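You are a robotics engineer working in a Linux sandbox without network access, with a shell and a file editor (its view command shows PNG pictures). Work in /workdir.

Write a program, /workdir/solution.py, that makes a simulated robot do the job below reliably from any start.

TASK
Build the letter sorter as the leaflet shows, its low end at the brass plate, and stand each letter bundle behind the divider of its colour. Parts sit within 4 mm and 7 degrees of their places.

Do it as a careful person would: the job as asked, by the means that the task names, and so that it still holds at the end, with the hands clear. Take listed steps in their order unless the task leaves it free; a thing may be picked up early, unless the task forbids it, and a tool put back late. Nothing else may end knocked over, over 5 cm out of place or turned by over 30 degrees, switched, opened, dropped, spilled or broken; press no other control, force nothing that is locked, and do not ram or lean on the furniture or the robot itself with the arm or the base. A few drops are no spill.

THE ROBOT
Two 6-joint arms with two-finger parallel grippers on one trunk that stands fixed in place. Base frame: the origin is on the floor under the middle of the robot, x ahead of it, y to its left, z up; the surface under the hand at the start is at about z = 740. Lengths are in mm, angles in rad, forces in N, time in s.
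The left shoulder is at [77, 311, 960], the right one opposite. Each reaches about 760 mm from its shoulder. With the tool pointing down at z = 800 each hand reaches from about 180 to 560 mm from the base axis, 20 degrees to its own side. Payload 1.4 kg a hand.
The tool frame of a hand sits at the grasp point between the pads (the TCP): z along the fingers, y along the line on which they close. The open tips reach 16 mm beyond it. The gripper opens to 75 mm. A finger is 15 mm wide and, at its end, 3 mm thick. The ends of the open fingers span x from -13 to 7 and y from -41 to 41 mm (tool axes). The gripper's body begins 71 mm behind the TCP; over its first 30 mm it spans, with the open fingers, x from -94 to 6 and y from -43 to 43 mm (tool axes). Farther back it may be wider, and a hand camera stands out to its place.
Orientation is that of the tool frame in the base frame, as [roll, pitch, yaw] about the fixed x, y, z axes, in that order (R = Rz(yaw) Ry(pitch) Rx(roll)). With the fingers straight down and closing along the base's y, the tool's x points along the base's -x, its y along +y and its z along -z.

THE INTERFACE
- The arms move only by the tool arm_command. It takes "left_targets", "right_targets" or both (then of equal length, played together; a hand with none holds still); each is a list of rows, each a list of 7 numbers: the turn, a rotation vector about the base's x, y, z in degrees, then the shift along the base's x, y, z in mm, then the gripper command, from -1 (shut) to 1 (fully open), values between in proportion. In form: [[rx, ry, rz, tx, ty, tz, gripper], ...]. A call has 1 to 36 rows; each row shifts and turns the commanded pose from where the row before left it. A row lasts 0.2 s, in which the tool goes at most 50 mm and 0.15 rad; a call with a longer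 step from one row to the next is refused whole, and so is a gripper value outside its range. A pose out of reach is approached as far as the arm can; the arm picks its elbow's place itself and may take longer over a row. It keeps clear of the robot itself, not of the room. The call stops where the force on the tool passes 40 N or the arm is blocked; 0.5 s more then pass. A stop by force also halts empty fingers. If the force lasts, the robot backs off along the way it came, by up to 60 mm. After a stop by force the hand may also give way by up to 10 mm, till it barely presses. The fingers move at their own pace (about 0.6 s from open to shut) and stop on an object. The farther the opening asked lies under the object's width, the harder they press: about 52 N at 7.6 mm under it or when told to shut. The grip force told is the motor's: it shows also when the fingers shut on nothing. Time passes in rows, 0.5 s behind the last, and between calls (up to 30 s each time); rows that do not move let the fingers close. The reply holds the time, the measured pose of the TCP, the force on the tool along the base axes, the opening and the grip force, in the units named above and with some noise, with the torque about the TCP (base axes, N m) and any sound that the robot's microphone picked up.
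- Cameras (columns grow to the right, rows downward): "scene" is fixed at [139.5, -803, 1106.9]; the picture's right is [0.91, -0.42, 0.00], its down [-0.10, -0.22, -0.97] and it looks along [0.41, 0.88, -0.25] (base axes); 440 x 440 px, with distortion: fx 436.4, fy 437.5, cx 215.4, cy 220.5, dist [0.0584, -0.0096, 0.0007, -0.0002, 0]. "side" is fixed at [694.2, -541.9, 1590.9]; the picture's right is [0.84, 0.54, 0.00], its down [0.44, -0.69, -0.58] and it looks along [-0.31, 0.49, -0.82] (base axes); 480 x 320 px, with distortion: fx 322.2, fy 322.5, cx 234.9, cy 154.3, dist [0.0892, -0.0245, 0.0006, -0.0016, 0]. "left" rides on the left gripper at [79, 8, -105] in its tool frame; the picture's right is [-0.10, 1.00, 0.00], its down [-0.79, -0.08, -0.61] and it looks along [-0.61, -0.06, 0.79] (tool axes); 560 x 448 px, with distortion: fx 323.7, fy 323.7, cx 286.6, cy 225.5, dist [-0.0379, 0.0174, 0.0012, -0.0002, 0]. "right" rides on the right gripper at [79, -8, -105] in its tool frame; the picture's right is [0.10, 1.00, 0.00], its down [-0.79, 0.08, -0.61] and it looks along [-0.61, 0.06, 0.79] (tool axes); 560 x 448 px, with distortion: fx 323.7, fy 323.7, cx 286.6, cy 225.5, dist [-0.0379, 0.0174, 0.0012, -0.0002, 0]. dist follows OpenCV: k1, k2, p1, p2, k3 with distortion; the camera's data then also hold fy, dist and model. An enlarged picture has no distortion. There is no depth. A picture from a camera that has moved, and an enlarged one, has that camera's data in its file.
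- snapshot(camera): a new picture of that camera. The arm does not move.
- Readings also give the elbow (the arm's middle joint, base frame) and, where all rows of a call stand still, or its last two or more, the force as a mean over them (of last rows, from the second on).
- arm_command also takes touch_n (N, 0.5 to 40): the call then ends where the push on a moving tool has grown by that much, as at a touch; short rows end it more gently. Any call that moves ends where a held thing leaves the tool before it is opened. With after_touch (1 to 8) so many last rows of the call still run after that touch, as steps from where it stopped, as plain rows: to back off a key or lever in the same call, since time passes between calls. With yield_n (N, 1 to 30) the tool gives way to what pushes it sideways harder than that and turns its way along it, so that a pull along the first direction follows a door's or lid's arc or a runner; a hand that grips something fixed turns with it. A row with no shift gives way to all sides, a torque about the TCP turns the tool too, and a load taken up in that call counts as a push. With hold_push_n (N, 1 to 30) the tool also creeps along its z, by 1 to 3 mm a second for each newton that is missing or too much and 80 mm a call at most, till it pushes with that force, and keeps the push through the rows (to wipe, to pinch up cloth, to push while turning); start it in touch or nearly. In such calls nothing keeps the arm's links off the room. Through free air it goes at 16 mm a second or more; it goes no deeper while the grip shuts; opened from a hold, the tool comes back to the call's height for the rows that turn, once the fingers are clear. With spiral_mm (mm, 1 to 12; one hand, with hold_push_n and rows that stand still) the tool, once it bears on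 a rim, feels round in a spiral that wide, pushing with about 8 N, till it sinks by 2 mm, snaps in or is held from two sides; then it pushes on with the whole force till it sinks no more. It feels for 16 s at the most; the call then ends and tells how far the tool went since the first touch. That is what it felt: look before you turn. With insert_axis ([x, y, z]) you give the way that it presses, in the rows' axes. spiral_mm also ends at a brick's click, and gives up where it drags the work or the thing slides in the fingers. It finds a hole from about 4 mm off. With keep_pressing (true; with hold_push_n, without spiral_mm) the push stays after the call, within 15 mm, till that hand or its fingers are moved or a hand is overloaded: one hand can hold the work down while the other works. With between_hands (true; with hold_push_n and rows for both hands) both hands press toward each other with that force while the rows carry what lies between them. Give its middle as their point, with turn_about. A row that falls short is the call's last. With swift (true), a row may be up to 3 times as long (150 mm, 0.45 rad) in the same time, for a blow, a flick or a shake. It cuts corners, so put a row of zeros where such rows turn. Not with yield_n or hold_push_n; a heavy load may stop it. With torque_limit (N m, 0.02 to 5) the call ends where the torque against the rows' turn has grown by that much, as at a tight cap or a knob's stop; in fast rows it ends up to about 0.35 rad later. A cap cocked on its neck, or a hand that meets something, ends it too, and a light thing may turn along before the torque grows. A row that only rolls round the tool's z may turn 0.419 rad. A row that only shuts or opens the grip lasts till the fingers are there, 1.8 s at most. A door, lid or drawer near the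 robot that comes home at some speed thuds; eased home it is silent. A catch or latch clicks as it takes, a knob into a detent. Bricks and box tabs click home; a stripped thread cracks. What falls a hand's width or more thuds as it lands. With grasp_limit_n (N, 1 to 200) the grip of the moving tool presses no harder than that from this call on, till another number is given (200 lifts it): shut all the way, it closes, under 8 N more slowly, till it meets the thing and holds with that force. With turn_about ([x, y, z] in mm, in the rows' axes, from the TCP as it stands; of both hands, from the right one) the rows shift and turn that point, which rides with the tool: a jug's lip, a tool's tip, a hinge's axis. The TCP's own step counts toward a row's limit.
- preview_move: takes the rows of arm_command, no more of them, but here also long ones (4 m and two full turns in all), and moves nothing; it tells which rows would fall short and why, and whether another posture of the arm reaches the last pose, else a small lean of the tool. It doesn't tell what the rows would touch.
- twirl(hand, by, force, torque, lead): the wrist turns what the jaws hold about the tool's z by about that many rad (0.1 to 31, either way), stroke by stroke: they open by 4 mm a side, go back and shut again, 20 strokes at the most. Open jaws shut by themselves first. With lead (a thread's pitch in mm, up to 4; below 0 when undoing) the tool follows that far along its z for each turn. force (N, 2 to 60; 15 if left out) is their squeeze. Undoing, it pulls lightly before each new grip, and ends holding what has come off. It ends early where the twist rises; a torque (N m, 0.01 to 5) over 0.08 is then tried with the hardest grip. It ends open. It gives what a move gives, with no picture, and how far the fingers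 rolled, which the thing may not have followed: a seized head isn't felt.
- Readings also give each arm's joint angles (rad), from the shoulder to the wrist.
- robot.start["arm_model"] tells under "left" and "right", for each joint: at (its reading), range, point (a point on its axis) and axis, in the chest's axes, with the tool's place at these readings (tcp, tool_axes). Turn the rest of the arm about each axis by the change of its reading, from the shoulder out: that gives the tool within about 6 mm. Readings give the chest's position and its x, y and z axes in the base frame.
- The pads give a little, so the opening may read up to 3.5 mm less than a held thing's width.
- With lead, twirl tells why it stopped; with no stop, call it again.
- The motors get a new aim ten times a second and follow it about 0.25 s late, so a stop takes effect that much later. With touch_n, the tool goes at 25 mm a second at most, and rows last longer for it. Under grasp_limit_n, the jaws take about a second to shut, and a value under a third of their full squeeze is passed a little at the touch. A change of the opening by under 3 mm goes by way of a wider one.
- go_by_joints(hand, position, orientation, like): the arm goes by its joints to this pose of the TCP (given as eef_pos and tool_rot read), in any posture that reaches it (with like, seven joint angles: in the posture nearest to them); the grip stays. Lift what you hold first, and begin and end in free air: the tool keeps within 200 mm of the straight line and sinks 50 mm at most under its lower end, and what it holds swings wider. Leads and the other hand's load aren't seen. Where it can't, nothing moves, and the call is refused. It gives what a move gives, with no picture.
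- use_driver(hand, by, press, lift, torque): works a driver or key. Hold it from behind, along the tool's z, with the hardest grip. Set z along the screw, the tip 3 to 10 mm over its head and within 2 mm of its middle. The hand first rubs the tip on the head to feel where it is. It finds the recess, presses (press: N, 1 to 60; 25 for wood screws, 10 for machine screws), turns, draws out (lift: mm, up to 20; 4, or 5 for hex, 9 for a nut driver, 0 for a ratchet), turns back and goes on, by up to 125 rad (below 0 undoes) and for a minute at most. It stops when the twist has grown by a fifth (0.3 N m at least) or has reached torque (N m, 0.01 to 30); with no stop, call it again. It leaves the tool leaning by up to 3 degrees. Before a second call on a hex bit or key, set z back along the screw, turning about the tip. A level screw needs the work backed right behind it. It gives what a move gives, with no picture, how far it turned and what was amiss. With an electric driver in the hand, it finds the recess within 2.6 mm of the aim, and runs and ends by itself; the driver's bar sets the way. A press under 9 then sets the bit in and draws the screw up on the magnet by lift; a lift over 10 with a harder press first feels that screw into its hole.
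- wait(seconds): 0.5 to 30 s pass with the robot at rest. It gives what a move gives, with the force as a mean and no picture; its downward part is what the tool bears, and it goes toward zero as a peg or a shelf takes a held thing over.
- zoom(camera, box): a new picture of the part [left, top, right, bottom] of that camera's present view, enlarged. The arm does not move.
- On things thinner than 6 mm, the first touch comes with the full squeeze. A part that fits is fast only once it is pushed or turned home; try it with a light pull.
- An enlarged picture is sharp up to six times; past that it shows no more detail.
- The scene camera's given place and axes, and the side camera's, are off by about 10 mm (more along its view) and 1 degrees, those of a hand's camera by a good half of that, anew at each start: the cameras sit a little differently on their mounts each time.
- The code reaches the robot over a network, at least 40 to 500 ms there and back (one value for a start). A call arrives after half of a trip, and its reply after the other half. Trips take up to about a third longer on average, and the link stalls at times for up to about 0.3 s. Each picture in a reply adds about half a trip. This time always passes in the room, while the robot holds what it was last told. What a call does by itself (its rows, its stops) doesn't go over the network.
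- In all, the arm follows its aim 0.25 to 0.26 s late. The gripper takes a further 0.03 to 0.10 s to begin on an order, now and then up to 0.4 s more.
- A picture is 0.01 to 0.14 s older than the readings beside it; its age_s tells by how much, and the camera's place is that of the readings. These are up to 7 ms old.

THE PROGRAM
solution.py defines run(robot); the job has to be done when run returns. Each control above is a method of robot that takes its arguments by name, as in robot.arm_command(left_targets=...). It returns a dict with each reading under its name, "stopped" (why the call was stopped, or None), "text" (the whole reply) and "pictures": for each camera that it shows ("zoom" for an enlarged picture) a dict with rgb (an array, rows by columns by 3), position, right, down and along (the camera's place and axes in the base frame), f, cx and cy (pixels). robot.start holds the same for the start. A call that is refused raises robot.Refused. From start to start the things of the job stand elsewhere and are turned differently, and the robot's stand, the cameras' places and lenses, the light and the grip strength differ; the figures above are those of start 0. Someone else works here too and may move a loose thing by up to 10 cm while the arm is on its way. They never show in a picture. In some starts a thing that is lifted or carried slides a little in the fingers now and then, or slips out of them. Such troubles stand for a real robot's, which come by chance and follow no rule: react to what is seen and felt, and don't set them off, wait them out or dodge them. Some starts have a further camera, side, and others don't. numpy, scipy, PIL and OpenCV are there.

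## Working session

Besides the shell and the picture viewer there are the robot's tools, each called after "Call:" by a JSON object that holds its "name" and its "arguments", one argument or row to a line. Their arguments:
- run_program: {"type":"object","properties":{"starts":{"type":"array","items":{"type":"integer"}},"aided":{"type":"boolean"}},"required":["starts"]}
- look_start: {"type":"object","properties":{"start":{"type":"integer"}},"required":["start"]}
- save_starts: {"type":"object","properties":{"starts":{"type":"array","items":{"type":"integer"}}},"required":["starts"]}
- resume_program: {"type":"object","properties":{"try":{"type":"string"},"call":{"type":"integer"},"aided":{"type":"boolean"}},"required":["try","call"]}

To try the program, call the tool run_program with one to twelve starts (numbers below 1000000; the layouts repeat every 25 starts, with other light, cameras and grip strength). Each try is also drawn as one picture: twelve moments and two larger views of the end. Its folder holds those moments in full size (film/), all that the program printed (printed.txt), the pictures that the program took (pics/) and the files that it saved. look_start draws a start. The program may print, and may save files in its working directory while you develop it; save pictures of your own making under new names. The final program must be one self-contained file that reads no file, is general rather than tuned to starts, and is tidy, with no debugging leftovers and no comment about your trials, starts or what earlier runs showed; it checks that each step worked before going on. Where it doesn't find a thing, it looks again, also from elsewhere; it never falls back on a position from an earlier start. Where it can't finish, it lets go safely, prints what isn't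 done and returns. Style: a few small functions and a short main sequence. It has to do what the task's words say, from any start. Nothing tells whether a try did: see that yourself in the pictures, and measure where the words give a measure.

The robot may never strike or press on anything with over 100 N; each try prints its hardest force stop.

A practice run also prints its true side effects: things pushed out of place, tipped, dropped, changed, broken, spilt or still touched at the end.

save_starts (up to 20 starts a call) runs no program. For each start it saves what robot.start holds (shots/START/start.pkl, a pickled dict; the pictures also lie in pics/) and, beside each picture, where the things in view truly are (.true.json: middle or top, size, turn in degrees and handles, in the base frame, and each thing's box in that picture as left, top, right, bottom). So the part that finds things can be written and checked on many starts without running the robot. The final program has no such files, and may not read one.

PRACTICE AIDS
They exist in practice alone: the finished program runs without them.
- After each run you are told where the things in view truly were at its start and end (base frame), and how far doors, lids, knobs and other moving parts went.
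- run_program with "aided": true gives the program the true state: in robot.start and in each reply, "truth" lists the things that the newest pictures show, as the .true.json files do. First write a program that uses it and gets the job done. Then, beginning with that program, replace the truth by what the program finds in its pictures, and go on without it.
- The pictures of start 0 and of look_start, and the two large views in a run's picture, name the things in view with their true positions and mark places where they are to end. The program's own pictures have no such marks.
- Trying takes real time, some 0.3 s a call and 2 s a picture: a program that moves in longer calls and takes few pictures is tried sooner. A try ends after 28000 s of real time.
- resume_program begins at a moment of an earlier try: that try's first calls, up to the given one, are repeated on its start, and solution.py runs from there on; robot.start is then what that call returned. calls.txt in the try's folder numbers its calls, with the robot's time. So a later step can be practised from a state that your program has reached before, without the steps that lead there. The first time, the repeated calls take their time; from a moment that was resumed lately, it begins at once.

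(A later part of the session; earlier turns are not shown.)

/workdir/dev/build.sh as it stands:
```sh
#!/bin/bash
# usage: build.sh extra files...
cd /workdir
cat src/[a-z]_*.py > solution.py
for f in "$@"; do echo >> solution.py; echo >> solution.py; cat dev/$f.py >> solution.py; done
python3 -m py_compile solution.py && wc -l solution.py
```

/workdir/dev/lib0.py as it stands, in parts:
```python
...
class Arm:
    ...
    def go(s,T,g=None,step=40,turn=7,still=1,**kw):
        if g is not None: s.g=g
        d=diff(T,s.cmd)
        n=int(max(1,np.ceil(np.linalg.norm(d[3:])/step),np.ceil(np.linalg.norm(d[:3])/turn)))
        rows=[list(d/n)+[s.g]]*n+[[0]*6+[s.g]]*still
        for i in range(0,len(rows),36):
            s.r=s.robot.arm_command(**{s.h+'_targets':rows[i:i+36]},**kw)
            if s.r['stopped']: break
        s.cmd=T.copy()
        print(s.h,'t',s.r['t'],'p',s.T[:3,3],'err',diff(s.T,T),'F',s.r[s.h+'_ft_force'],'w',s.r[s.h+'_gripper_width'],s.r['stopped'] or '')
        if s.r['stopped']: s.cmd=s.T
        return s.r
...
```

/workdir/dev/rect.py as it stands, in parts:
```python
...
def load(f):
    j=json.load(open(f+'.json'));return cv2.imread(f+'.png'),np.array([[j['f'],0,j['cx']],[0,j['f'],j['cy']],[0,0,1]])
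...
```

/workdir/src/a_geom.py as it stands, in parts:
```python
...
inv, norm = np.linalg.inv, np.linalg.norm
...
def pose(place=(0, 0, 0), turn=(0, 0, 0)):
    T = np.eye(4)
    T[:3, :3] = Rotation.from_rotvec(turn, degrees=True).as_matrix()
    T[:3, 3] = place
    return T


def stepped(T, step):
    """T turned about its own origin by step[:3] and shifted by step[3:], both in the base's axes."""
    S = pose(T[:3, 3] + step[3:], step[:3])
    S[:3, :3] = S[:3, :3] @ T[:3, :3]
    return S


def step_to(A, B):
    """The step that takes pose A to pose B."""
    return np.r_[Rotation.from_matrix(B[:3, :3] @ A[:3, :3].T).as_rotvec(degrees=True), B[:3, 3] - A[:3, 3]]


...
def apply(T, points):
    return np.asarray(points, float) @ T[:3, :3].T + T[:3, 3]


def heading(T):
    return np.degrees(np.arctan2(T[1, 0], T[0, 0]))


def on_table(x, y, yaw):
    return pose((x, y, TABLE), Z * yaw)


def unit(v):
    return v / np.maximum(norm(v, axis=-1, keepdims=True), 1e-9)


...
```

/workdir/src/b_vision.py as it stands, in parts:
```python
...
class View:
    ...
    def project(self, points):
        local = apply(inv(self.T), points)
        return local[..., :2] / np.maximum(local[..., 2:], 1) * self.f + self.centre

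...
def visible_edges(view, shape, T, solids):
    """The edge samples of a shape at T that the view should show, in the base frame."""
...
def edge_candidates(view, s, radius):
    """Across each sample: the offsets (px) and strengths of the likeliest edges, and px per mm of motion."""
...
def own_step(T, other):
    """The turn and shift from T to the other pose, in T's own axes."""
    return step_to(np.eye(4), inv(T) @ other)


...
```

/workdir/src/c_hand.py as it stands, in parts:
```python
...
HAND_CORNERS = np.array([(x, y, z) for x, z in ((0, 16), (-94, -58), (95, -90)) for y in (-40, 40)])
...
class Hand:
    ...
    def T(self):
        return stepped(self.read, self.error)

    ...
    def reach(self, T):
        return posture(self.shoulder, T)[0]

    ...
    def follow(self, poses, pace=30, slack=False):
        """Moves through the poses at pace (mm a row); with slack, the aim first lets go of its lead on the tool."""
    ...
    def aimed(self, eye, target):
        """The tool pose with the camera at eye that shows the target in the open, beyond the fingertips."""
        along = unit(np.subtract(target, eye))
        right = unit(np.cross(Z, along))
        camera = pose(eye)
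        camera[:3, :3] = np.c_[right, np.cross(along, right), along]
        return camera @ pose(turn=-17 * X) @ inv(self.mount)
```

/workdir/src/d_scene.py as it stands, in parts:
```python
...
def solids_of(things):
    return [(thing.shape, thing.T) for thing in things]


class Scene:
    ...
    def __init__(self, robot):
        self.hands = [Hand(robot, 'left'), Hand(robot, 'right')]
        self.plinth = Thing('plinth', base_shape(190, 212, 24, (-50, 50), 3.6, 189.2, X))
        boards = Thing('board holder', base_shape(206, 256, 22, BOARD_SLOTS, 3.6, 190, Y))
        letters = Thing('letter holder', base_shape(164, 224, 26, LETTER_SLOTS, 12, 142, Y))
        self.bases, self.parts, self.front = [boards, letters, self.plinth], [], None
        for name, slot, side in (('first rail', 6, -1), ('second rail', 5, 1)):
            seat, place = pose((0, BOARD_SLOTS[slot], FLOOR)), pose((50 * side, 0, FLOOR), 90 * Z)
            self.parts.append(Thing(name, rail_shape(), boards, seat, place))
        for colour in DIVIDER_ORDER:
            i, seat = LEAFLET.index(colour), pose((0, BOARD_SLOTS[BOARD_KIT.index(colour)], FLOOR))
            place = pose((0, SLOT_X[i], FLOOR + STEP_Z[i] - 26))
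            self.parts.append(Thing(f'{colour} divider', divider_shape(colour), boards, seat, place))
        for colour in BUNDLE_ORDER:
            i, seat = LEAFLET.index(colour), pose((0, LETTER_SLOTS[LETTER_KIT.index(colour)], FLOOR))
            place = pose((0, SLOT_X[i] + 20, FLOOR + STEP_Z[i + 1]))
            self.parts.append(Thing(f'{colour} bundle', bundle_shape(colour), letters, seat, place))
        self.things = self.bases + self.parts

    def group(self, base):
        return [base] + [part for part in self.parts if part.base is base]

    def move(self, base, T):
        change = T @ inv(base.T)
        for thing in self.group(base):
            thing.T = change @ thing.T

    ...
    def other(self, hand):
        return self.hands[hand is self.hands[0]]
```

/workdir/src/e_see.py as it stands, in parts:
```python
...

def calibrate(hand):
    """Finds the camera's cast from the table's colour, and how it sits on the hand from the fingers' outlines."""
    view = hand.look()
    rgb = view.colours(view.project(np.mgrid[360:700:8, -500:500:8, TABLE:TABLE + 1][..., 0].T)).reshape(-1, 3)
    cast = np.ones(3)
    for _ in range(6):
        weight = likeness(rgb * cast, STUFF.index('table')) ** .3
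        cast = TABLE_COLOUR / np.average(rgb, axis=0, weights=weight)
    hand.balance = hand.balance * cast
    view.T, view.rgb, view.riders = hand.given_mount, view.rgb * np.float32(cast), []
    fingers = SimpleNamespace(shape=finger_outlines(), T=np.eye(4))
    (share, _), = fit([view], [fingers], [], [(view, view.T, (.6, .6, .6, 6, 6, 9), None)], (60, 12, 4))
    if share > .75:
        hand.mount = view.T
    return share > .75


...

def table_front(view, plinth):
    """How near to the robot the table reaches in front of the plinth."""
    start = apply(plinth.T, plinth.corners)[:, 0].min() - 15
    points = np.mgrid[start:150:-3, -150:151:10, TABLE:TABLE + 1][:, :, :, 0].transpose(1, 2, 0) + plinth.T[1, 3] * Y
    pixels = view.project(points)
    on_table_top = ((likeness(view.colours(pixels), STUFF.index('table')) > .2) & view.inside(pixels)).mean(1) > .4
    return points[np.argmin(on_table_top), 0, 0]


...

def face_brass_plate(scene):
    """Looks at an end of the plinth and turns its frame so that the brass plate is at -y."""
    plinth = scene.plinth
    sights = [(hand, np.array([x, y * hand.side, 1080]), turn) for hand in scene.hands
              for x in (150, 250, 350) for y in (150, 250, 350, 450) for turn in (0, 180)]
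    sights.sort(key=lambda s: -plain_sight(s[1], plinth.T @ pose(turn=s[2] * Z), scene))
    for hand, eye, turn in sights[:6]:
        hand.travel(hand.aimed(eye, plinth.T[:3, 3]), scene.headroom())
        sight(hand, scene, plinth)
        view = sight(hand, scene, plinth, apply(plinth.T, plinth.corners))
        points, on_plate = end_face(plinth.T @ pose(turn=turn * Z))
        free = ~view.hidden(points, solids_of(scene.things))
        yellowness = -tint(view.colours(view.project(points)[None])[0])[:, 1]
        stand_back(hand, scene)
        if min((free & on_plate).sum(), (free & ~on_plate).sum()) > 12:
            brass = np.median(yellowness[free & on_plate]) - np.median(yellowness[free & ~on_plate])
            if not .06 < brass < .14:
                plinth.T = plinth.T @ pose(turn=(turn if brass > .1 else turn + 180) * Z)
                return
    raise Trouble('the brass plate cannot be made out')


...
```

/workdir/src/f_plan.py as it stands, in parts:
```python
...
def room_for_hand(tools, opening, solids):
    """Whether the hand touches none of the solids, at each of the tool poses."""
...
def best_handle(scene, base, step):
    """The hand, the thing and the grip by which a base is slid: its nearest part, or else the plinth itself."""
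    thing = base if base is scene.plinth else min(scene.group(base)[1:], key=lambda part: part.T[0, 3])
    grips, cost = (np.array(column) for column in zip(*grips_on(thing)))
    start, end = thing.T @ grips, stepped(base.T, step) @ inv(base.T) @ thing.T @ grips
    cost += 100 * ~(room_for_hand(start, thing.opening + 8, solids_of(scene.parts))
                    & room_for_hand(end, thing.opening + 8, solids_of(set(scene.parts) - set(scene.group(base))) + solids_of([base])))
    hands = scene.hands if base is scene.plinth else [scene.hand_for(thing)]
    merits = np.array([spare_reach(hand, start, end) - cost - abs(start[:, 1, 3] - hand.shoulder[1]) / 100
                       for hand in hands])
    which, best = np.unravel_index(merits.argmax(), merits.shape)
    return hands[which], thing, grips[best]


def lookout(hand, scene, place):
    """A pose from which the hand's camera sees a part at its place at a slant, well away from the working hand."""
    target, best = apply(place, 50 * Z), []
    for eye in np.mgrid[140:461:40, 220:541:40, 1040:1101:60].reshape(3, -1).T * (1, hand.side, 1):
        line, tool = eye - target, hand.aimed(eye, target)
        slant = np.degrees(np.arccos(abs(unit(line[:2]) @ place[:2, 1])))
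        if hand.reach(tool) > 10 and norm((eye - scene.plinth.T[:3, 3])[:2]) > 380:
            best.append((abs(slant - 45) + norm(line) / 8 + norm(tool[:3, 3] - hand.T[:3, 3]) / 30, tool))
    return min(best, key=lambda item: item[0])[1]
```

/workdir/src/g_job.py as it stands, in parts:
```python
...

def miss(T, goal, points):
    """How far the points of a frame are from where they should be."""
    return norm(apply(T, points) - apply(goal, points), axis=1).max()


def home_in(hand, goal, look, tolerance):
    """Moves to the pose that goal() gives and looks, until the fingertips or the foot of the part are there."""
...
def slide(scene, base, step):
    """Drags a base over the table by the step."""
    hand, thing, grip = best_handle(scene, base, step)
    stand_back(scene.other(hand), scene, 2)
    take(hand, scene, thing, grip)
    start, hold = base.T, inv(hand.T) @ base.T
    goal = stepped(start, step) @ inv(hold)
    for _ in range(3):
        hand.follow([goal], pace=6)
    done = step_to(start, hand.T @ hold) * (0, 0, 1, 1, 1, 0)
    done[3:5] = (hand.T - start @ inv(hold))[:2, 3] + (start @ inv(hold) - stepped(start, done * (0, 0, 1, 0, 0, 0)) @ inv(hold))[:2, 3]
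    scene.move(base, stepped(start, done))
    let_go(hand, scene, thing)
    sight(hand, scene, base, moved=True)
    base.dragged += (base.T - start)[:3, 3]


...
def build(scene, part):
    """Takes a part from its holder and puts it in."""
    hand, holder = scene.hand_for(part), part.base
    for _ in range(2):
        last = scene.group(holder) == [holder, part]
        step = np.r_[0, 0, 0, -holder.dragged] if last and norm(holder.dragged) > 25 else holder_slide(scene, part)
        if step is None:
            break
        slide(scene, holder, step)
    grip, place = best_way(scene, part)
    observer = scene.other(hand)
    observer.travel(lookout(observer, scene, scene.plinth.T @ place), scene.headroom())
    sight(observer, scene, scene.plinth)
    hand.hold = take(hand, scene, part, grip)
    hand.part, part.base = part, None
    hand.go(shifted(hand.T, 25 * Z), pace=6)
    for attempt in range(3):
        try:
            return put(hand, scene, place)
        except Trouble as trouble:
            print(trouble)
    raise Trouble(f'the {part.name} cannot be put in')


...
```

```bash
cd /workdir && cat dev/vt.py dev/fake.py dev/t10.py dev/t11.py dev/mont.py dev/common.py; head -c 2500 dev/truth.txt; ls runs runs/009_start0 runs/009_start0/pics
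```

```text
import sys,time,os; sys.path.insert(0,'/workdir/dev')
from common import load_start,json,glob,pickle
from mont import mont
for f in sorted(glob.glob('/workdir/src/[a-z]_*.py')): exec(compile(open(f).read() if 'a_geom' in f else open(f).read(),f,'exec'))
np.set_printoptions(precision=2,suppress=True,linewidth=160,legacy='1.25')
def load_pic(f):
    p=json.load(open(f.replace('.png','.json')));p['rgb']=cv2.imread(f)[...,::-1]
    return p
def true_poses(s):
    d,T=load_start(s%25)
    return [on_table(*T[n]['centre'][:2],T[n]['yaw']) for n in ('board holder','letter holder','sorter plinth')]
def overlay(view,things,solids,k=2):
    im=cv2.resize(np.clip(view.rgb[...,::-1],0,255).astype(np.uint8),None,fx=k,fy=k,interpolation=cv2.INTER_CUBIC)
    for t in things:
        s=visible_edges(view,t.shape,t.T,[(o.shape,o.T) for o in solids])
        if not len(s): continue
        off,st,g,w=edge_candidates(view,s,4)
        ok=((abs(off)<1.3)&(st>.15)).any(1)
        for u,o in zip((view.project(s[:,:3])+.5)*k-.5,ok): cv2.circle(im,tuple(np.round(u*4).astype(int)),4,(0,255,0) if o else (255,0,255),-1,8,2)
    return im
class Still:
    def __init__(s,st,f=None): s.start,_=load_start(st%25);s.f=f
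    def zoom(s,camera,box): return dict(pictures=dict(zoom=load_pic(s.f)))
import sys; sys.path.insert(0,'/workdir/dev')
from common import load_start
import numpy as np
from scipy.spatial.transform import Rotation as Rot
from lib0 import ik
class Fake:
    """kinematics only"""
    def __init__(s,st):
        s.start,_=load_start(st);s.r=dict(s.start);s.rows=0;s.calls=0
        s.T={}
        for h in('left','right'):
            T=np.eye(4);T[:3,3]=s.r[h+'_eef_pos'];T[:3,:3]=Rot.from_euler('xyz',s.r[h+'_tool_rot']).as_matrix();s.T[h]=T
        s.M={}
        for h in s.T:
            p=s.start['pictures'][h];C=np.eye(4);C[:3,3]=p['position'];C[:3,:3]=np.c_[p['right'],p['down'],p['along']];s.M[h]=np.linalg.inv(s.T[h])@C
    def arm_command(s,**k):
        s.calls+=1
        for h in s.T:
            for r in k.get(h+'_targets',[]):
                assert np.linalg.norm(r[3:6])<=50 and np.linalg.norm(r[:3])<=8.59,r
                T=s.T[h];T[:3,:3]=Rot.from_rotvec(r[:3],degrees=True).as_matrix()@T[:3,:3];T[:3,3]+=r[3:6];s.rows+=1
                q,d=ik(h,T)
                if q is None or d>514 or abs(q[3])>1.536 or abs(q[5])>2.059 or q[1]<-1.53 or q[2]>3.05: print('  UNREACHABLE',h,T[:3,3],q,d)
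                s.r[h+'_gripper_width']=(r[6]+1)*37.5
            s.r[h+'_eef_pos']=list(s.T[h][:3,3]);s.r[h+'_tool_rot']=list(Rot.from_matrix(s.T[h][:3,:3]).as_euler('xyz'))
        return dict(s.r)
    def zoom(s,camera,box):
        p=dict(s.start['pictures'][camera]);C=s.T[camera]@s.M[camera]
        p.update(position=C[:3,3],right=C[:3,0],down=C[:3,1],along=C[:3,2]);return dict(pictures=dict(zoom=p))
if __name__=='__main__':
    exec(open('/workdir/solution.py').read())
    f=Fake(int(sys.argv[1]));run(f);print(f.calls,f.rows)
from vt import *
edge=[280,300,300,300,283,290,295,305,280,240,230,320,330,300,290,285,290,285,240,230,300,300,280,355,290]
def desc(g):
    lean=np.degrees(np.arcsin(-g[2,0]));return '%d/%d'%(g[0,3],round(lean))
for st in map(int,sys.argv[1:]) if len(sys.argv)>1 else range(25):
    t=time.time();sc=Scene(Still(st));TP=true_poses(st)
    for b,T in zip(sc.bases,TP): sc.move(b,T)
    sc.front=edge[st];s=plinth_slide(sc);o='%d yaw %d P%s'%(st,heading(TP[2]),None if s is None else s[2:5])
    if s is not None:
        h,th,g=best_handle(sc,sc.plinth,s);o+=' %s %d'%(h.name[0],spare_reach(h,sc.plinth.T@g));sc.move(sc.plinth,stepped(sc.plinth.T,s))
    for p in sc.parts:
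        s=holder_slide(sc,p)
        if s is not None: o+=' H%s'%s[3:5];p.base.dragged+=s[3:];sc.move(p.base,stepped(p.base.T,s))
        g,pl=best_way(sc,p);h=sc.hand_for(p)
        a,b=spare_reach(h,p.T@g),spare_reach(h,sc.plinth.T@pl@g)
        o+=' '+desc(g)+('(%d,%d)'%(a,b) if min(a,b)<12 else '')
        lookout(sc.other(h),sc,sc.plinth.T@pl)
        p.base,p.seat,p.T=sc.plinth,pl,sc.plinth.T@pl
    print(o,'t%d'%(time.time()-t))
from vt import *
sc=Scene(Still(9));h=sc.hands[1]
for tgt in ((350,-60,820),(450,0,820)):
  for z in (1040,1100):
    print(tgt,z)
    for y in range(-220,-581,-60):
        print(y,[int(h.reach(h.aimed((x,y,z),tgt))) for x in range(100,501,50)])
import cv2,glob,numpy as np,sys
def mont(fs,out='dev/a.png',cols=3,W=560,H=448):
    ims=[]
    for f in fs:
        i=cv2.imread(f) if isinstance(f,str) else f
        s=min(W/i.shape[1],H/i.shape[0]); i=cv2.resize(i,None,fx=s,fy=s,interpolation=cv2.INTER_AREA if s<1 else cv2.INTER_CUBIC) if s!=1 else i.copy()
        i=cv2.copyMakeBorder(i,0,H-i.shape[0],0,W-i.shape[1],0)
        if isinstance(f,str): cv2.putText(i,f.split('/')[-1][:-4],(5,15),0,0.5,(0,255,255),1)
        ims.append(i)
    while len(ims)%cols: ims.append(np.zeros_like(ims[0]))
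    cv2.imwrite(out,np.vstack([np.hstack(ims[i:i+cols]) for i in range(0,len(ims),cols)]))
if __name__=='__main__':
    d=sys.argv[1]
    fs=[f for f in sorted(glob.glob(d+'/pics/*.png')) if '/000_' not in f]
    if len(sys.argv)>2: fs=[f for k in sys.argv[2].split(',') for f in fs if int(f.split('/')[-1].split('_')[0])==int(k)]
    mont(fs,cols=min(3,len(fs)) if len(fs)!=4 else 2)
import pickle,json,glob,numpy as np,cv2
def load_start(s):
    d=pickle.load(open(f'/workdir/shots/{s}/start.pkl','rb'))
    T={}
    for f in glob.glob(f'/workdir/shots/{s}/pics/*.true.json'):
        for t in json.load(open(f))['things']: T[(t['name'],tuple(t['centre']))]=t
    out={}
    for k in sorted(T):
        n=k[0]
        if n=='stepped rail': n='rail0' if 'rail0' not in out else 'rail1'
        out[n]=T[k]
    if 'board holder' not in out: out['board holder']=dict(out['green divider'],size=[206,256,22])
    return d,out
def proj(p,P):
    c=(P-p['position'])@np.array([p['right'],p['down'],p['along']]).T
    x=c[...,:2]/c[...,2:]
    if 'dist' in p:
        r2=(x**2).sum(-1,keepdims=True);k=p['dist'];x=x*(1+k[0]*r2+k[1]*r2*r2)
        x[(r2[...,0]>2)|(c[...,2]<0)]=9
    return x*p['f']+[p['cx'],p['cy']]
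== 0 ['scene', 'right', 'left', 'side'] [259.2, 465.3, 963.0] [303.3, -140.0, 963.8] [-0.1, 0.1, 960.0] [ 139.5 -803.  1106.9]
   yellow letter bundle [441.0, -274.0, 793.0] [140.0, 22.0, 90.0] -109.0 [748.0, 838.0]
   blue letter bundle [496.0, -293.0, 793.0] [140.0, 22.0, 90.0] -109.0 [748.0, 838.0]
   green letter bundle [551.0, -312.0, 793.0] [140.0, 22.0, 90.0] -109.0 [748.0, 838.0]
   red letter bundle [606.0, -331.0, 793.0] [140.0, 22.0, 90.0] -109.0 [748.0, 838.0]
   yellow divider [411.0, 194.0, 794.0] [160.0, 4.0, 92.0] -84.0 [748.0, 840.0]
   blue divider [448.0, 198.0, 794.0] [160.0, 4.0, 92.0] -84.0 [748.0, 840.0]
   black divider [484.0, 201.0, 794.0] [160.0, 4.0, 92.0] -84.0 [748.0, 840.0]
   green divider [521.0, 205.0, 794.0] [160.0, 4.0, 92.0] -84.0 [748.0, 840.0]
   red divider [558.0, 209.0, 794.0] [160.0, 4.0, 92.0] -84.0 [748.0, 840.0]
   board holder [521.0, 205.0, 751.0] [206.0, 256.0, 22.0] -84.0 [740.0, 762.0]
   letter holder [523.0, -302.0, 753.0] [164.0, 224.0, 26.0] -109.0 [740.0, 766.0]
   sorter plinth [486.0, -50.0, 752.0] [190.0, 212.0, 24.0] 90.0 [740.0, 764.0]
   stepped rail [595.0, 212.0, 797.0] [188.0, 6.0, 98.0] -84.0 [748.0, 846.0]
   stepped rail [632.0, 216.0, 797.0] [188.0, 6.0, 98.0] -84.0 [748.0, 846.0]
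== 1 ['scene', 'right', 'left', 'side'] [233.1, 494.4, 964.3] [283.1, -426.8, 962.0] [-0.1, 0.1, 960.0] [   7.4 -771.5 1135.2]
   yellow letter bundle [460.0, -244.0, 793.0] [140.0, 22.0, 90.0] -109.0 [748.0, 838.0]
   blue letter bundle [515.0, -263.0, 793.0] [140.0, 22.0, 90.0] -109.0 [748.0, 838.0]
   green letter bundle [570.0, -282.0, 793.0] [140.0, 22.0, 90.0] -109.0 [748.0, 838.0]
   red letter bundle [625.0, -301.0, 793.0] [140.0, 22.0, 90.0] -109.0 [748.0, 838.0]
   yellow divider [405.0, 318.0, 794.0] [160.0, 4.0, 92.0] -105.0 [748.0, 840.0]
   blue divider [441.0, 308.0, 794.0] [160.0, 4.0, 92.0] -105.0 [748.0, 840.0]
   black divider [477.0, 298.0, 794.0] [160.0, 4.0, 92.0] -105.0 [748.0, 840.0]
   green divider [512.0, 288.0, 794.0] [160.0, 4.0, 92.0] -105.0 [748.0, 840.0]
   red divider [548.0, 279.0, 794.0] [160.0, 4.0, 92.0] -105.0 [748.0, 840.0]
   board holder [512.0, 288.0, 751.0] [206.0, 256.0, 22.0] -105.0 [740.0, 762.0]
   letter holder [542.0, -273.0, 753.0] [164.0, 224.0, 26.0] -109.0 [740.0, 766.0]
   sorter plinth [506.0, 22.0, 752.0] [190.0, 212.0, 24.0] -76.0 [740.0, 764.0]
   stepped rail [584.0, 269.0, 797.0] [188.0, 6.0, 98.0] -105.0 [748.0, 846.0]
   stepped rail [619.0, 259.0, 79runs:
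003_start6
004_start10
005_start10
006_start10
007_start10
008_start17
009_start0
009_start1
009_start10
009_start11
009_start2
009_start3
009_start4
009_start5
009_start6
009_start7
009_start8
009_start9

runs/009_start0:
calls.txt
film
film.png
pics
printed.txt
solution.py

runs/009_start0/pics:
000_left.json
000_left.png
000_right.json
000_right.png
000_scene.json
000_scene.png
000_side.json
000_side.png
002_zoom.json
002_zoom.png
005_zoom.json
005_zoom.png
007_zoom.json
007_zoom.png
010_zoom.json
010_zoom.png
```

View /workdir/start0/pics/000_side.png

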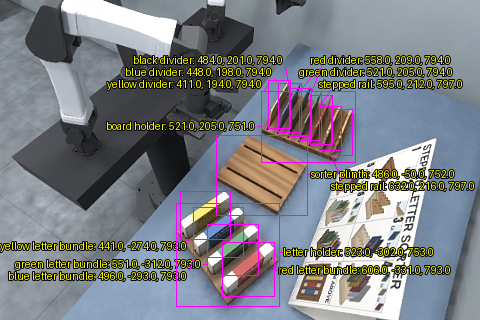

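View /workdir/start0/pics/000_scene.png

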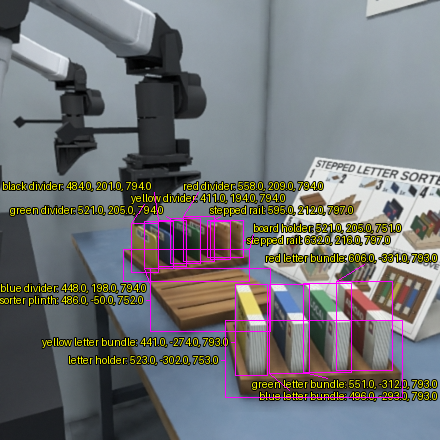

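```bash
cd /workdir && python3 - <<'E'
import re
p='src/f_plan.py';s=open(p).read()
i=s.index('def lookout(')
s=s[:i]+'''def lookout(hand, place, tool):
    """A pose from which the hand's camera sees a part at its place at a slant, well away from the tool that holds it."""
    target = apply(place, 50 * Z)
    eyes = np.mgrid[120:461:30, 220:491:30, 1020:1101:40].reshape(3, -1).T * (1, hand.side, 1)
    poses = np.array([hand.aimed(eye, target) for eye in eyes])
    slant = np.degrees(np.arccos(abs(unit((eyes - target)[:, :2]) @ place[:2, 1])))
    room = np.array([norm((apply(T, HAND_CORNERS) - tool[:3, 3])[:, :2], axis=1).min() for T in poses])
    cost = abs(slant - 45) + norm(eyes - target, axis=1) / 8 + norm(poses[:, :3, 3] - hand.T[:3, 3], axis=1) / 30
    return poses[np.argmin(cost + np.maximum(0, 190 - room) + 20 * np.maximum(0, 10 - hand.reach(poses)))]
'''
s=s.replace('''    cost += 100 * ~(room_for_hand(start, thing.opening + 8, solids_of(scene.parts))
                    & room_for_hand(end, thing.opening + 8, solids_of(set(scene.parts) - set(scene.group(base))) + solids_of([base])))
''','''    bystanders = [base] + [part for part in scene.parts if part.base is not base]
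    for tools, things in ((start, scene.parts), (end, bystanders)):
        cost += 100 * ~room_for_hand(tools, thing.opening + 8, solids_of(things))
''')
open(p,'w').write(s)
p='src/g_job.py';s=open(p).read()
s=s.replace('''def miss(T, goal, points):
    """How far the points of a frame are from where they should be."""
    return norm(apply(T, points) - apply(goal, points), axis=1).max()


''','')
s=s.replace('''    start, hold = base.T, inv(hand.T) @ base.T
    goal = stepped(start, step) @ inv(hold)
    for _ in range(3):
        hand.follow([goal], pace=6)
    done = step_to(start, hand.T @ hold) * (0, 0, 1, 1, 1, 0)
    done[3:5] = (hand.T - start @ inv(hold))[:2, 3] + (start @ inv(hold) - stepped(start, done * (0, 0, 1, 0, 0, 0)) @ inv(hold))[:2, 3]
    scene.move(base, stepped(start, done))
''','''    start, tool = base.T, hand.T
    for _ in range(3):
        hand.follow([stepped(start, step) @ inv(start) @ tool], pace=6)
    scene.move(base, stepped(tool, step_to(tool, hand.T) * (0, 0, 1, 1, 1, 0)) @ inv(tool) @ start)
''')
s=s.replace("lookout(observer, scene, scene.plinth.T @ place)","lookout(observer, scene.plinth.T @ place, scene.plinth.T @ place @ grip)")
open(p,'w').write(s)
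p='dev/t10.py';s=open(p).read()
s=s.replace("        lookout(sc.other(h),sc,sc.plinth.T@pl)\n","""        ob=sc.other(h);tool=sc.plinth.T@pl@g;L=lookout(ob,sc.plinth.T@pl,tool);room=norm((apply(L, HAND_CORNERS) - tool[:3, 3])[:, :2], axis=1).min()
        eye=(L@ob.mount)[:3,3];sl=np.degrees(np.arccos(abs(unit((eye-(sc.plinth.T@pl)[:3,3])[:2])@(sc.plinth.T@pl)[:2,1])))
        if room<180 or ob.reach(L)<8 or abs(sl-45)>25: o+='[r%d s%d %d]'%(room,sl,ob.reach(L))
""")
open(p,'w').write(s)
E
(python3 dev/t10.py 9 10 11 12 13 14 15 16 > dev/p1.txt 2>&1 &) ; python3 dev/t10.py 17 18 19 20 21 22 23 24 > dev/p2.txt 2>&1; sleep 10; cat dev/p1.txt dev/p2.txt
```

```text
9 yaw -98 P[  0 -80  30] r 20 H[-10   0] -20/10 20/20 -22/30 0/20 -22/0 0/0[r179 s76 22] 0/0[r194 s70 23] 0/0 44/0 0/0 0/0 t19
10 yaw -113 P[  0 -90  15] r 20 20/0 20/0 0/-10 0/0 0/0 0/0 0/0 44/10 44/10 0/0 22/0 t18
11 yaw -99 P[ 10 -90  45] r 20 H[-60  45] 20/0 20/20 0/40 22/20 0/10 0/0 0/0 H[-50   0] 22/20 44/40 0/0 44/0 t18
12 yaw 179 P[  0 -70  30] r 20 H[-110   15] -20/10(-4,-4) 20/10 0/40 0/30 0/20 0/0 0/10 H[-80   0] -44/10 44/0 44/10 -44/10 t19
13 yaw 82 P[  0 -70   0] r 20 H[-50   0] 20/10 20/0 0/0[r211 s72 32] 0/0 44/0 22/-20 44/-10 H[-60   0] 0/30 -44/0 -44/10 44/10 t19
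14 yaw -98 P[  0 -70  15] r 20 H[-60  15] 20/0 20/10 -44/-10 -44/0 0/0 0/0 0/0 H[-20   0] 44/10 0/30 0/0 44/0 t18
15 yaw -86 P[   0 -140   30] r 20 H[-60   0] -20/10 60/40 0/40 -22/20 -22/10 0/0 -22/0 H[-60   0] -22/0 44/0 0/0 0/0 t19
16 yaw -117 P[  20 -100   15] r 20 H[-60   0] -20/30 20/20 -44/-20 0/30 0/10 0/0 0/0 44/0 -22/20 0/0 0/0 t18
17 yaw -86 P[   0 -130   30] r 20 H[-40   0] -20/30 20/20 -22/30 0/20 0/10 0/0 0/0 H[-40   0] 44/0 22/20 0/0 0/0 t19
18 yaw -167 P[   0 -100   15] r 20 -20/10 20/0 44/-20 22/0 0/0 0/0 0/0 0/0 0/0 0/0[r190 s14 13] 0/0[r179 s31 11] t19
19 yaw -76 P[-10 -70  45] r 20 H[-30   0] -20/20 20/20 -22/20 -22/10 0/10 0/0[r157 s78 10] 0/0 0/0 22/0 0/0 0/0 t18
20 yaw -172 P[  0 -20   0] r 20 H[-60   0] -20/10 20/0 0/40 -22/20 0/10 0/0 0/0 H[-60   0] 44/10 44/10 22/20 44/10 t18
21 yaw 17 P[-10 -60  30] r 20 H[-30   0] 20/0 20/20 0/0 -22/0 -22/10 -44/-20 0/30 H[-60   0] -44/10 -44/10 0/0 0/0 t18
22 yaw 1 P[  0 -70   0] r 20 -20/-10 20/0 0/0 0/0 0/0 0/20 0/10 -44/0 -44/10 0/0 0/0 t18
23 yaw 82 P[  10 -130   15] r 2 H[-30  45] 60/0(-30,-29) 20/20(7,20) 22/10 0/20 0/30 44/40 0/40 H[-60   0] -44/10 -44/0 -22/40 -44/0 t19
24 yaw -170 P[ -10 -160   30] r 20 20/40 20/0 -22/30 0/20 0/10 0/0 0/0 0/0 0/0 44/0 22/0 t18
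```

```bash
cd /workdir && python3 -c "
import json
d=json.load(open('shots/0/pics/000_side.true.json'));print({k:v for k,v in d.items() if k!='things'});print(d['things'][0]);print(d['things'][-1])"; cat runs/009_start0/calls.txt | head -20; cat runs/009_start0/printed.txt | head -30; cat dev/e5.py; cat runs/009_start0/pics/002_zoom.json
```

```text
{'time_s': 0.0}
{'name': 'sorter plinth', 'centre': [486.0, -50.0, 752.0], 'size': [190.0, 212.0, 24.0], 'yaw': 90.0, 'tilt': 0, 'foot_top_z': [740.0, 764.0], 'box': [216, 135, 307, 215]}
{'name': 'board holder', 'centre': [521.0, 205.0, 751.0], 'size': [206.0, 256.0, 22.0], 'yaw': -84.0, 'tilt': 0, 'foot_top_z': [740.0, 762.0], 'box': [261, 91, 355, 162]}
1 3.9 s arm_command
2 4.4 s zoom
3 7.5 s arm_command
4 8.0 s zoom
5 10.7 s arm_command
6 11.2 s zoom
7 14.2 s arm_command
8 14.7 s zoom
left [-0.2  0.2 -0.2  0.7 -1.3  0. ] [ 171.  189. 1130.]
left [ 0.1 -0.4  0.4  2.3  0.4  0.9] [ 231.  330. 1130.]
right [ 0.4  0.2 -0.2 -0.3  0.4 -0.9] [ 170. -190. 1129.]
right [ 0.2  0.  -0.2  1.3 -0.6 -1.5] [ 231. -330. 1128.]
def run(robot):
    import pickle
    out=[]
    hands=[Hand(robot,n) for n in ('left','right')]
    for h in hands:
        for eye,t in (((170,190*h.side,1130),(400,150*h.side,760)),((230,330*h.side,1130),(500,30*h.side,760))):
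            h.travel(h.aimed(eye,t),900)
            v=h.look()
            print(h.name,step_to(h.aim,h.read).round(1),(h.T@h.mount)[:3,3].round())
{"position": [171.1, 189.3, 1130.4], "right": [0.1749, 0.9845, -0.0034], "down": [0.646, -0.1122, 0.7551], "along": [0.7431, -0.1342, -0.6556], "f": 315.2, "cx": 286.2, "cy": 224.9, "age_s": 0.054}
```

```bash
cd /workdir && cat > dev/dbg.py <<'E'
# ---- development only
import time as _t, pickle as _pk, traceback as _tb
np.set_printoptions(precision=1, suppress=True, linewidth=200, legacy='1.25')
_log = open('log.txt', 'w')
_S = SimpleNamespace(n=0, t=0, truth={}, scene=None, depth=0, ov=0, last=None)
def L(*a): print('%3d %5.0f' % (_S.n, _S.t), '  ' * _S.depth, *a, file=_log, flush=True)
class Spy:
    def __init__(s, r):
        s.r = r; s.start = r.start; s.Refused = r.Refused; s.keep(r.start)
    def keep(s, rep):
        tr = rep.get('truth')
        if tr:
            tr = tr['things'] if isinstance(tr, dict) and 'things' in tr else tr
            _S.truth = tr
    def __getattr__(s, k):
        f = getattr(s.r, k)
        def g(**kw):
            rep = f(**kw); _S.n += 1; _S.t = rep.get('t', _S.t); s.keep(rep); _S.last = rep
            if rep.get('stopped'): L('STOPPED', rep['stopped'], rep['text'][:200].replace('\n', ' | '))
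            if k == 'arm_command':
                for line in rep['text'].split('\n'):
                    if 'sound' in line.lower() or 'heard' in line.lower(): L('SOUND', line[:200])
            return rep
        return g
def overlay(view, things, solids, k=2):
    im = cv2.resize(np.clip(view.rgb[..., ::-1], 0, 255).astype(np.uint8), None, fx=k, fy=k, interpolation=cv2.INTER_CUBIC)
    for t in things:
        s = visible_edges(view, t.shape, t.T, [(o.shape, o.T) for o in solids])
        if not len(s): continue
        off, st, g, w = edge_candidates(view, s, 4)
        ok = ((abs(off) < 1.3) & (st > .15)).any(1)
        for u, o in zip((view.project(s[:, :3]) + .5) * k - .5, ok): cv2.circle(im, tuple(np.round(u * 4).astype(int)), 4, (0, 255, 0) if o else (255, 0, 255), -1, 8, 2)
    return im
def true_T(thing):
    name = {'plinth': 'sorter plinth', 'first rail': 'stepped rail', 'second rail': 'stepped rail'}.get(thing.name, thing.name.replace(' bundle', ' letter bundle'))
    c = [t for t in _S.truth if t['name'] == name]
    if not c: return None
    t = min(c, key=lambda t: norm(np.array(t['centre']) - apply(thing.T, Z * t['size'][2] / 2)))
    return t
def rel_err(part):
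    "estimate minus truth of the part's middle, in the plinth's frame"
    pl = _S.scene.plinth; a, b = true_T(part), true_T(pl)
    if not a or not b: return ''
    P = on_table(*b['centre'][:2], b['yaw'])
    tr = apply(inv(P), a['centre']); es = apply(inv(pl.T) @ part.T, Z * a['size'][2] / 2)
    return 'err %s yaw %.1f tilt %s' % (es - tr, (heading(inv(pl.T) @ part.T) - a['yaw'] + b['yaw'] + 90) % 180 - 90, a['tilt'])
def base_err(base):
    a = true_T(base)
    if not a: return ''
    return 'err %s %.1f' % (base.T[:2, 3] - a['centre'][:2], (heading(base.T) - a['yaw'] + 180) % 360 - 180)
def wrap(name, before=None, after=None, owner=None):
    f = getattr(owner, name) if owner else globals()[name]
    def g(*a, **k):
        if before: L(name, before(*a, **k))
        _S.depth += bool(before)
        try: r = f(*a, **k)
        except Trouble as e:
            L('!!', name, e); raise
        finally: _S.depth -= bool(before)
        if after:
            o = after(r, *a, **k)
            if o is not None: L(name, o)
        return r
    setattr(owner, name, g) if owner else globals().__setitem__(name, g)
_fits = []
def _fit_after(r, views, things, solids, beliefs, radii):
    _fits.append((r, views, things, solids)); del _fits[:-6]
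def _save(tag, views, things, solids):
    for i, v in enumerate(views):
        cv2.imwrite('ov_%03d_%s%d.jpg' % (_S.n, tag, i), overlay(v, things, solids, 1.5), [1, 88])
def _dump(tag, **k):
    sc = _S.scene
    _pk.dump(dict(T={t.name: t.T for t in sc.things}, base={t.name: t.base and t.base.name for t in sc.things}, seat={t.name: t.seat for t in sc.things}, truth=_S.truth,
                  hands={h.name: dict(T=h.T, read=h.read, mount=h.mount, balance=h.balance, width=h.width, hold=h.hold, part=h.part and h.part.name) for h in sc.hands}, **k),
             open('st_%03d_%s.pkl' % (_S.n, tag), 'wb'))
def _sight_after(v, hand, scene, base, *a, **k):
    if v is None: return '%s %s None' % (hand.name, base.name)
    r = _fits[-1][0]
    _save('s', [v], scene.group(base), scene.things + [scene.other(hand)]); _dump('s', view=v.T)
    return '%s %s share %.2f n %d e %s %s' % (hand.name[0], base.name, r[:, 0] @ r[:, 1] / max(1, r[:, 1].sum()), r[:, 1].sum(), hand.error, base_err(base))
def _watch_after(res, hand, scene, *a, **k):
    r, views, things, solids = _fits[-1]; part = hand.part or things[-1]
    _save('w', views, things, solids); _dump('w', views=[v.T for v in views])
    off = own_step(scene.plinth.T @ part.place, part.T)
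    if abs(off[2]) > 90: off = own_step(scene.plinth.T @ part.place @ pose(turn=180 * Z), part.T)
    f = _S.last.get(hand.name + '_ft_force')
    return 'part %.2f/%d all %.2f off %s hold %s e %s %s' % (*r[-1], r[:, 0] @ r[:, 1] / r[:, 1].sum(), off, own_step(_S.hold0, hand.hold), hand.error, rel_err(part))
def _take_after(r, hand, scene, thing, grip, *a, **k):
    _S.hold0 = inv(grip)
    return 'width %.1f off %s' % (hand.width, own_step(thing.T @ grip, hand.T))
def _follow_after(r, hand, poses, *a, **k):
    return '%s %d -> %s lag %s F %s' % (hand.name[0], len(poses), hand.T[:3, 3], step_to(hand.read, hand.aim), np.array(_S.last[hand.name + '_ft_force']).round())
wrap('fit', after=_fit_after)
wrap('calibrate', after=lambda r, h: '%s %s %s' % (h.name, r, own_step(h.given_mount, h.mount)))
wrap('search', after=lambda r, h, v, sc, b, *a: (_save('f', [v], sc.group(b), sc.things), '%s %s %s %s %s' % (b.name, r, b.T[:2, 3], round(heading(b.T)), base_err(b)))[1])
wrap('sight', after=_sight_after)
wrap('watch', after=_watch_after)
wrap('table_front', after=lambda r, *a: r)
wrap('face_brass_plate', before=lambda sc: '', after=lambda r, sc: base_err(sc.plinth))
wrap('take', before=lambda h, sc, t, g, *a, **k: '%s %s x %d lean %d' % (h.name, t.name, g[0, 3], np.degrees(np.arcsin(-g[2, 0]))), after=_take_after)
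wrap('slide', before=lambda sc, b, s: '%s %s' % (b.name, s))
wrap('put', before=lambda h, *a: h.part.name)
wrap('let_go', before=lambda h, *a: '')
wrap('build', before=lambda sc, p: p.name)
wrap('follow', after=_follow_after, owner=Hand)
wrap('grip', after=lambda r, h, o: '%s %s -> %.1f' % (h.name[0], o, r), owner=Hand)
wrap('__init__', after=lambda r, sc, *a: setattr(_S, 'scene', sc), owner=Scene)
_run = run
def run(robot):
    t0 = _t.process_time()
    try: _run(Spy(robot))
    except Exception: print(_tb.format_exc()[-700:]); L(_tb.format_exc())
    print('calls', _S.n, 't', _S.t, 'cpu %d' % (_t.process_time() - t0))
E
dev/build.sh dbg
```

```text
1130 solution.py
```

Call:
{"name": "run_program", "arguments": {
  "starts": [0],
  "aided": true
}}

```text
start 0: the program ran to its end; ended at 306 s after 157 calls; force stops 0; side effects: ls rail1 is still touched; picture: runs/010_start0/film.png
truly, at the start (base frame, mm): sorter plinth middle [486.0, -50.0, 752.0], turned 90.0 degrees; stepped rail middle [595.0, 212.0, 797.0], turned -84.0 degrees; stepped rail middle [632.0, 216.0, 797.0], turned -84.0 degrees; green divider middle [521.0, 205.0, 794.0], turned -84.0 degrees; yellow divider middle [411.0, 194.0, 794.0], turned -84.0 degrees; red divider middle [558.0, 209.0, 794.0], turned -84.0 degrees; blue divider middle [448.0, 198.0, 794.0], turned -84.0 degrees; black divider middle [484.0, 201.0, 794.0], turned -84.0 degrees; green letter bundle middle [551.0, -312.0, 793.0], turned -109.0 degrees; yellow letter bundle middle [441.0, -274.0, 793.0], turned -109.0 degrees; red letter bundle middle [606.0, -331.0, 793.0], turned -109.0 degrees; blue letter bundle middle [496.0, -293.0, 793.0], turned -109.0 degrees; letter holder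 middle [523.0, -302.0, 753.0], turned -109.0 degrees; board holder middle [521.0, 205.0, 751.0], turned -84.0 degrees
truly, at the end (base frame, mm): sorter plinth middle [391.0, -37.0, 752.0], turned 89.0 degrees; stepped rail middle [531.0, 223.0, 797.0], turned -87.0 degrees; stepped rail middle [394.0, -78.0, 813.0], turned -180.0 degrees; green divider middle [457.0, 219.0, 794.0], turned -87.0 degrees; yellow divider middle [346.0, 216.0, 794.0], turned -87.0 degrees; red divider middle [494.0, 221.0, 794.0], turned -87.0 degrees; blue divider middle [383.0, 215.0, 794.0], turned -87.0 degrees; black divider middle [420.0, 217.0, 794.0], turned -87.0 degrees; green letter bundle middle [551.0, -312.0, 793.0], turned -109.0 degrees; yellow letter bundle middle [441.0, -274.0, 793.0], turned -109.0 degrees; red letter bundle middle [606.0, -331.0, 793.0], turned -109.0 degrees; blue letter bundle middle [496.0, -293.0, 793.0], turned -109.0 degrees; letter holder middle [523.0, -302.0, 753.0], turned -109.0 degrees; board holder middle [457.0, 219.0, 751.0], turned -87.0 degrees; sorter leaflet middle [800.0, -116.0, 873.0], turned -85.0 degrees
the left hand does not settle where it should
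the left hand does not settle where it should
the left hand does not settle where it should
Traceback (most recent call last):
  File "solution.py", line 1128, in run
    try: _run(Spy(robot))
         ~~~~^^^^^^^^^^^^
  File "solution.py", line 1013, in run
    build(scene, part)
    ~~~~~^^^^^^^^^^^^^
  File "solution.py", line 1073, in g
    try: r = f(*a, **k)
             ~^^^^^^^^^
  File "solution.py", line 1002, in build
    raise Trouble(f'the {part.name} cannot be put in')
<run_path>.Trouble: the first rail cannot be put in

calls 157 t 303.5 cpu 77
```

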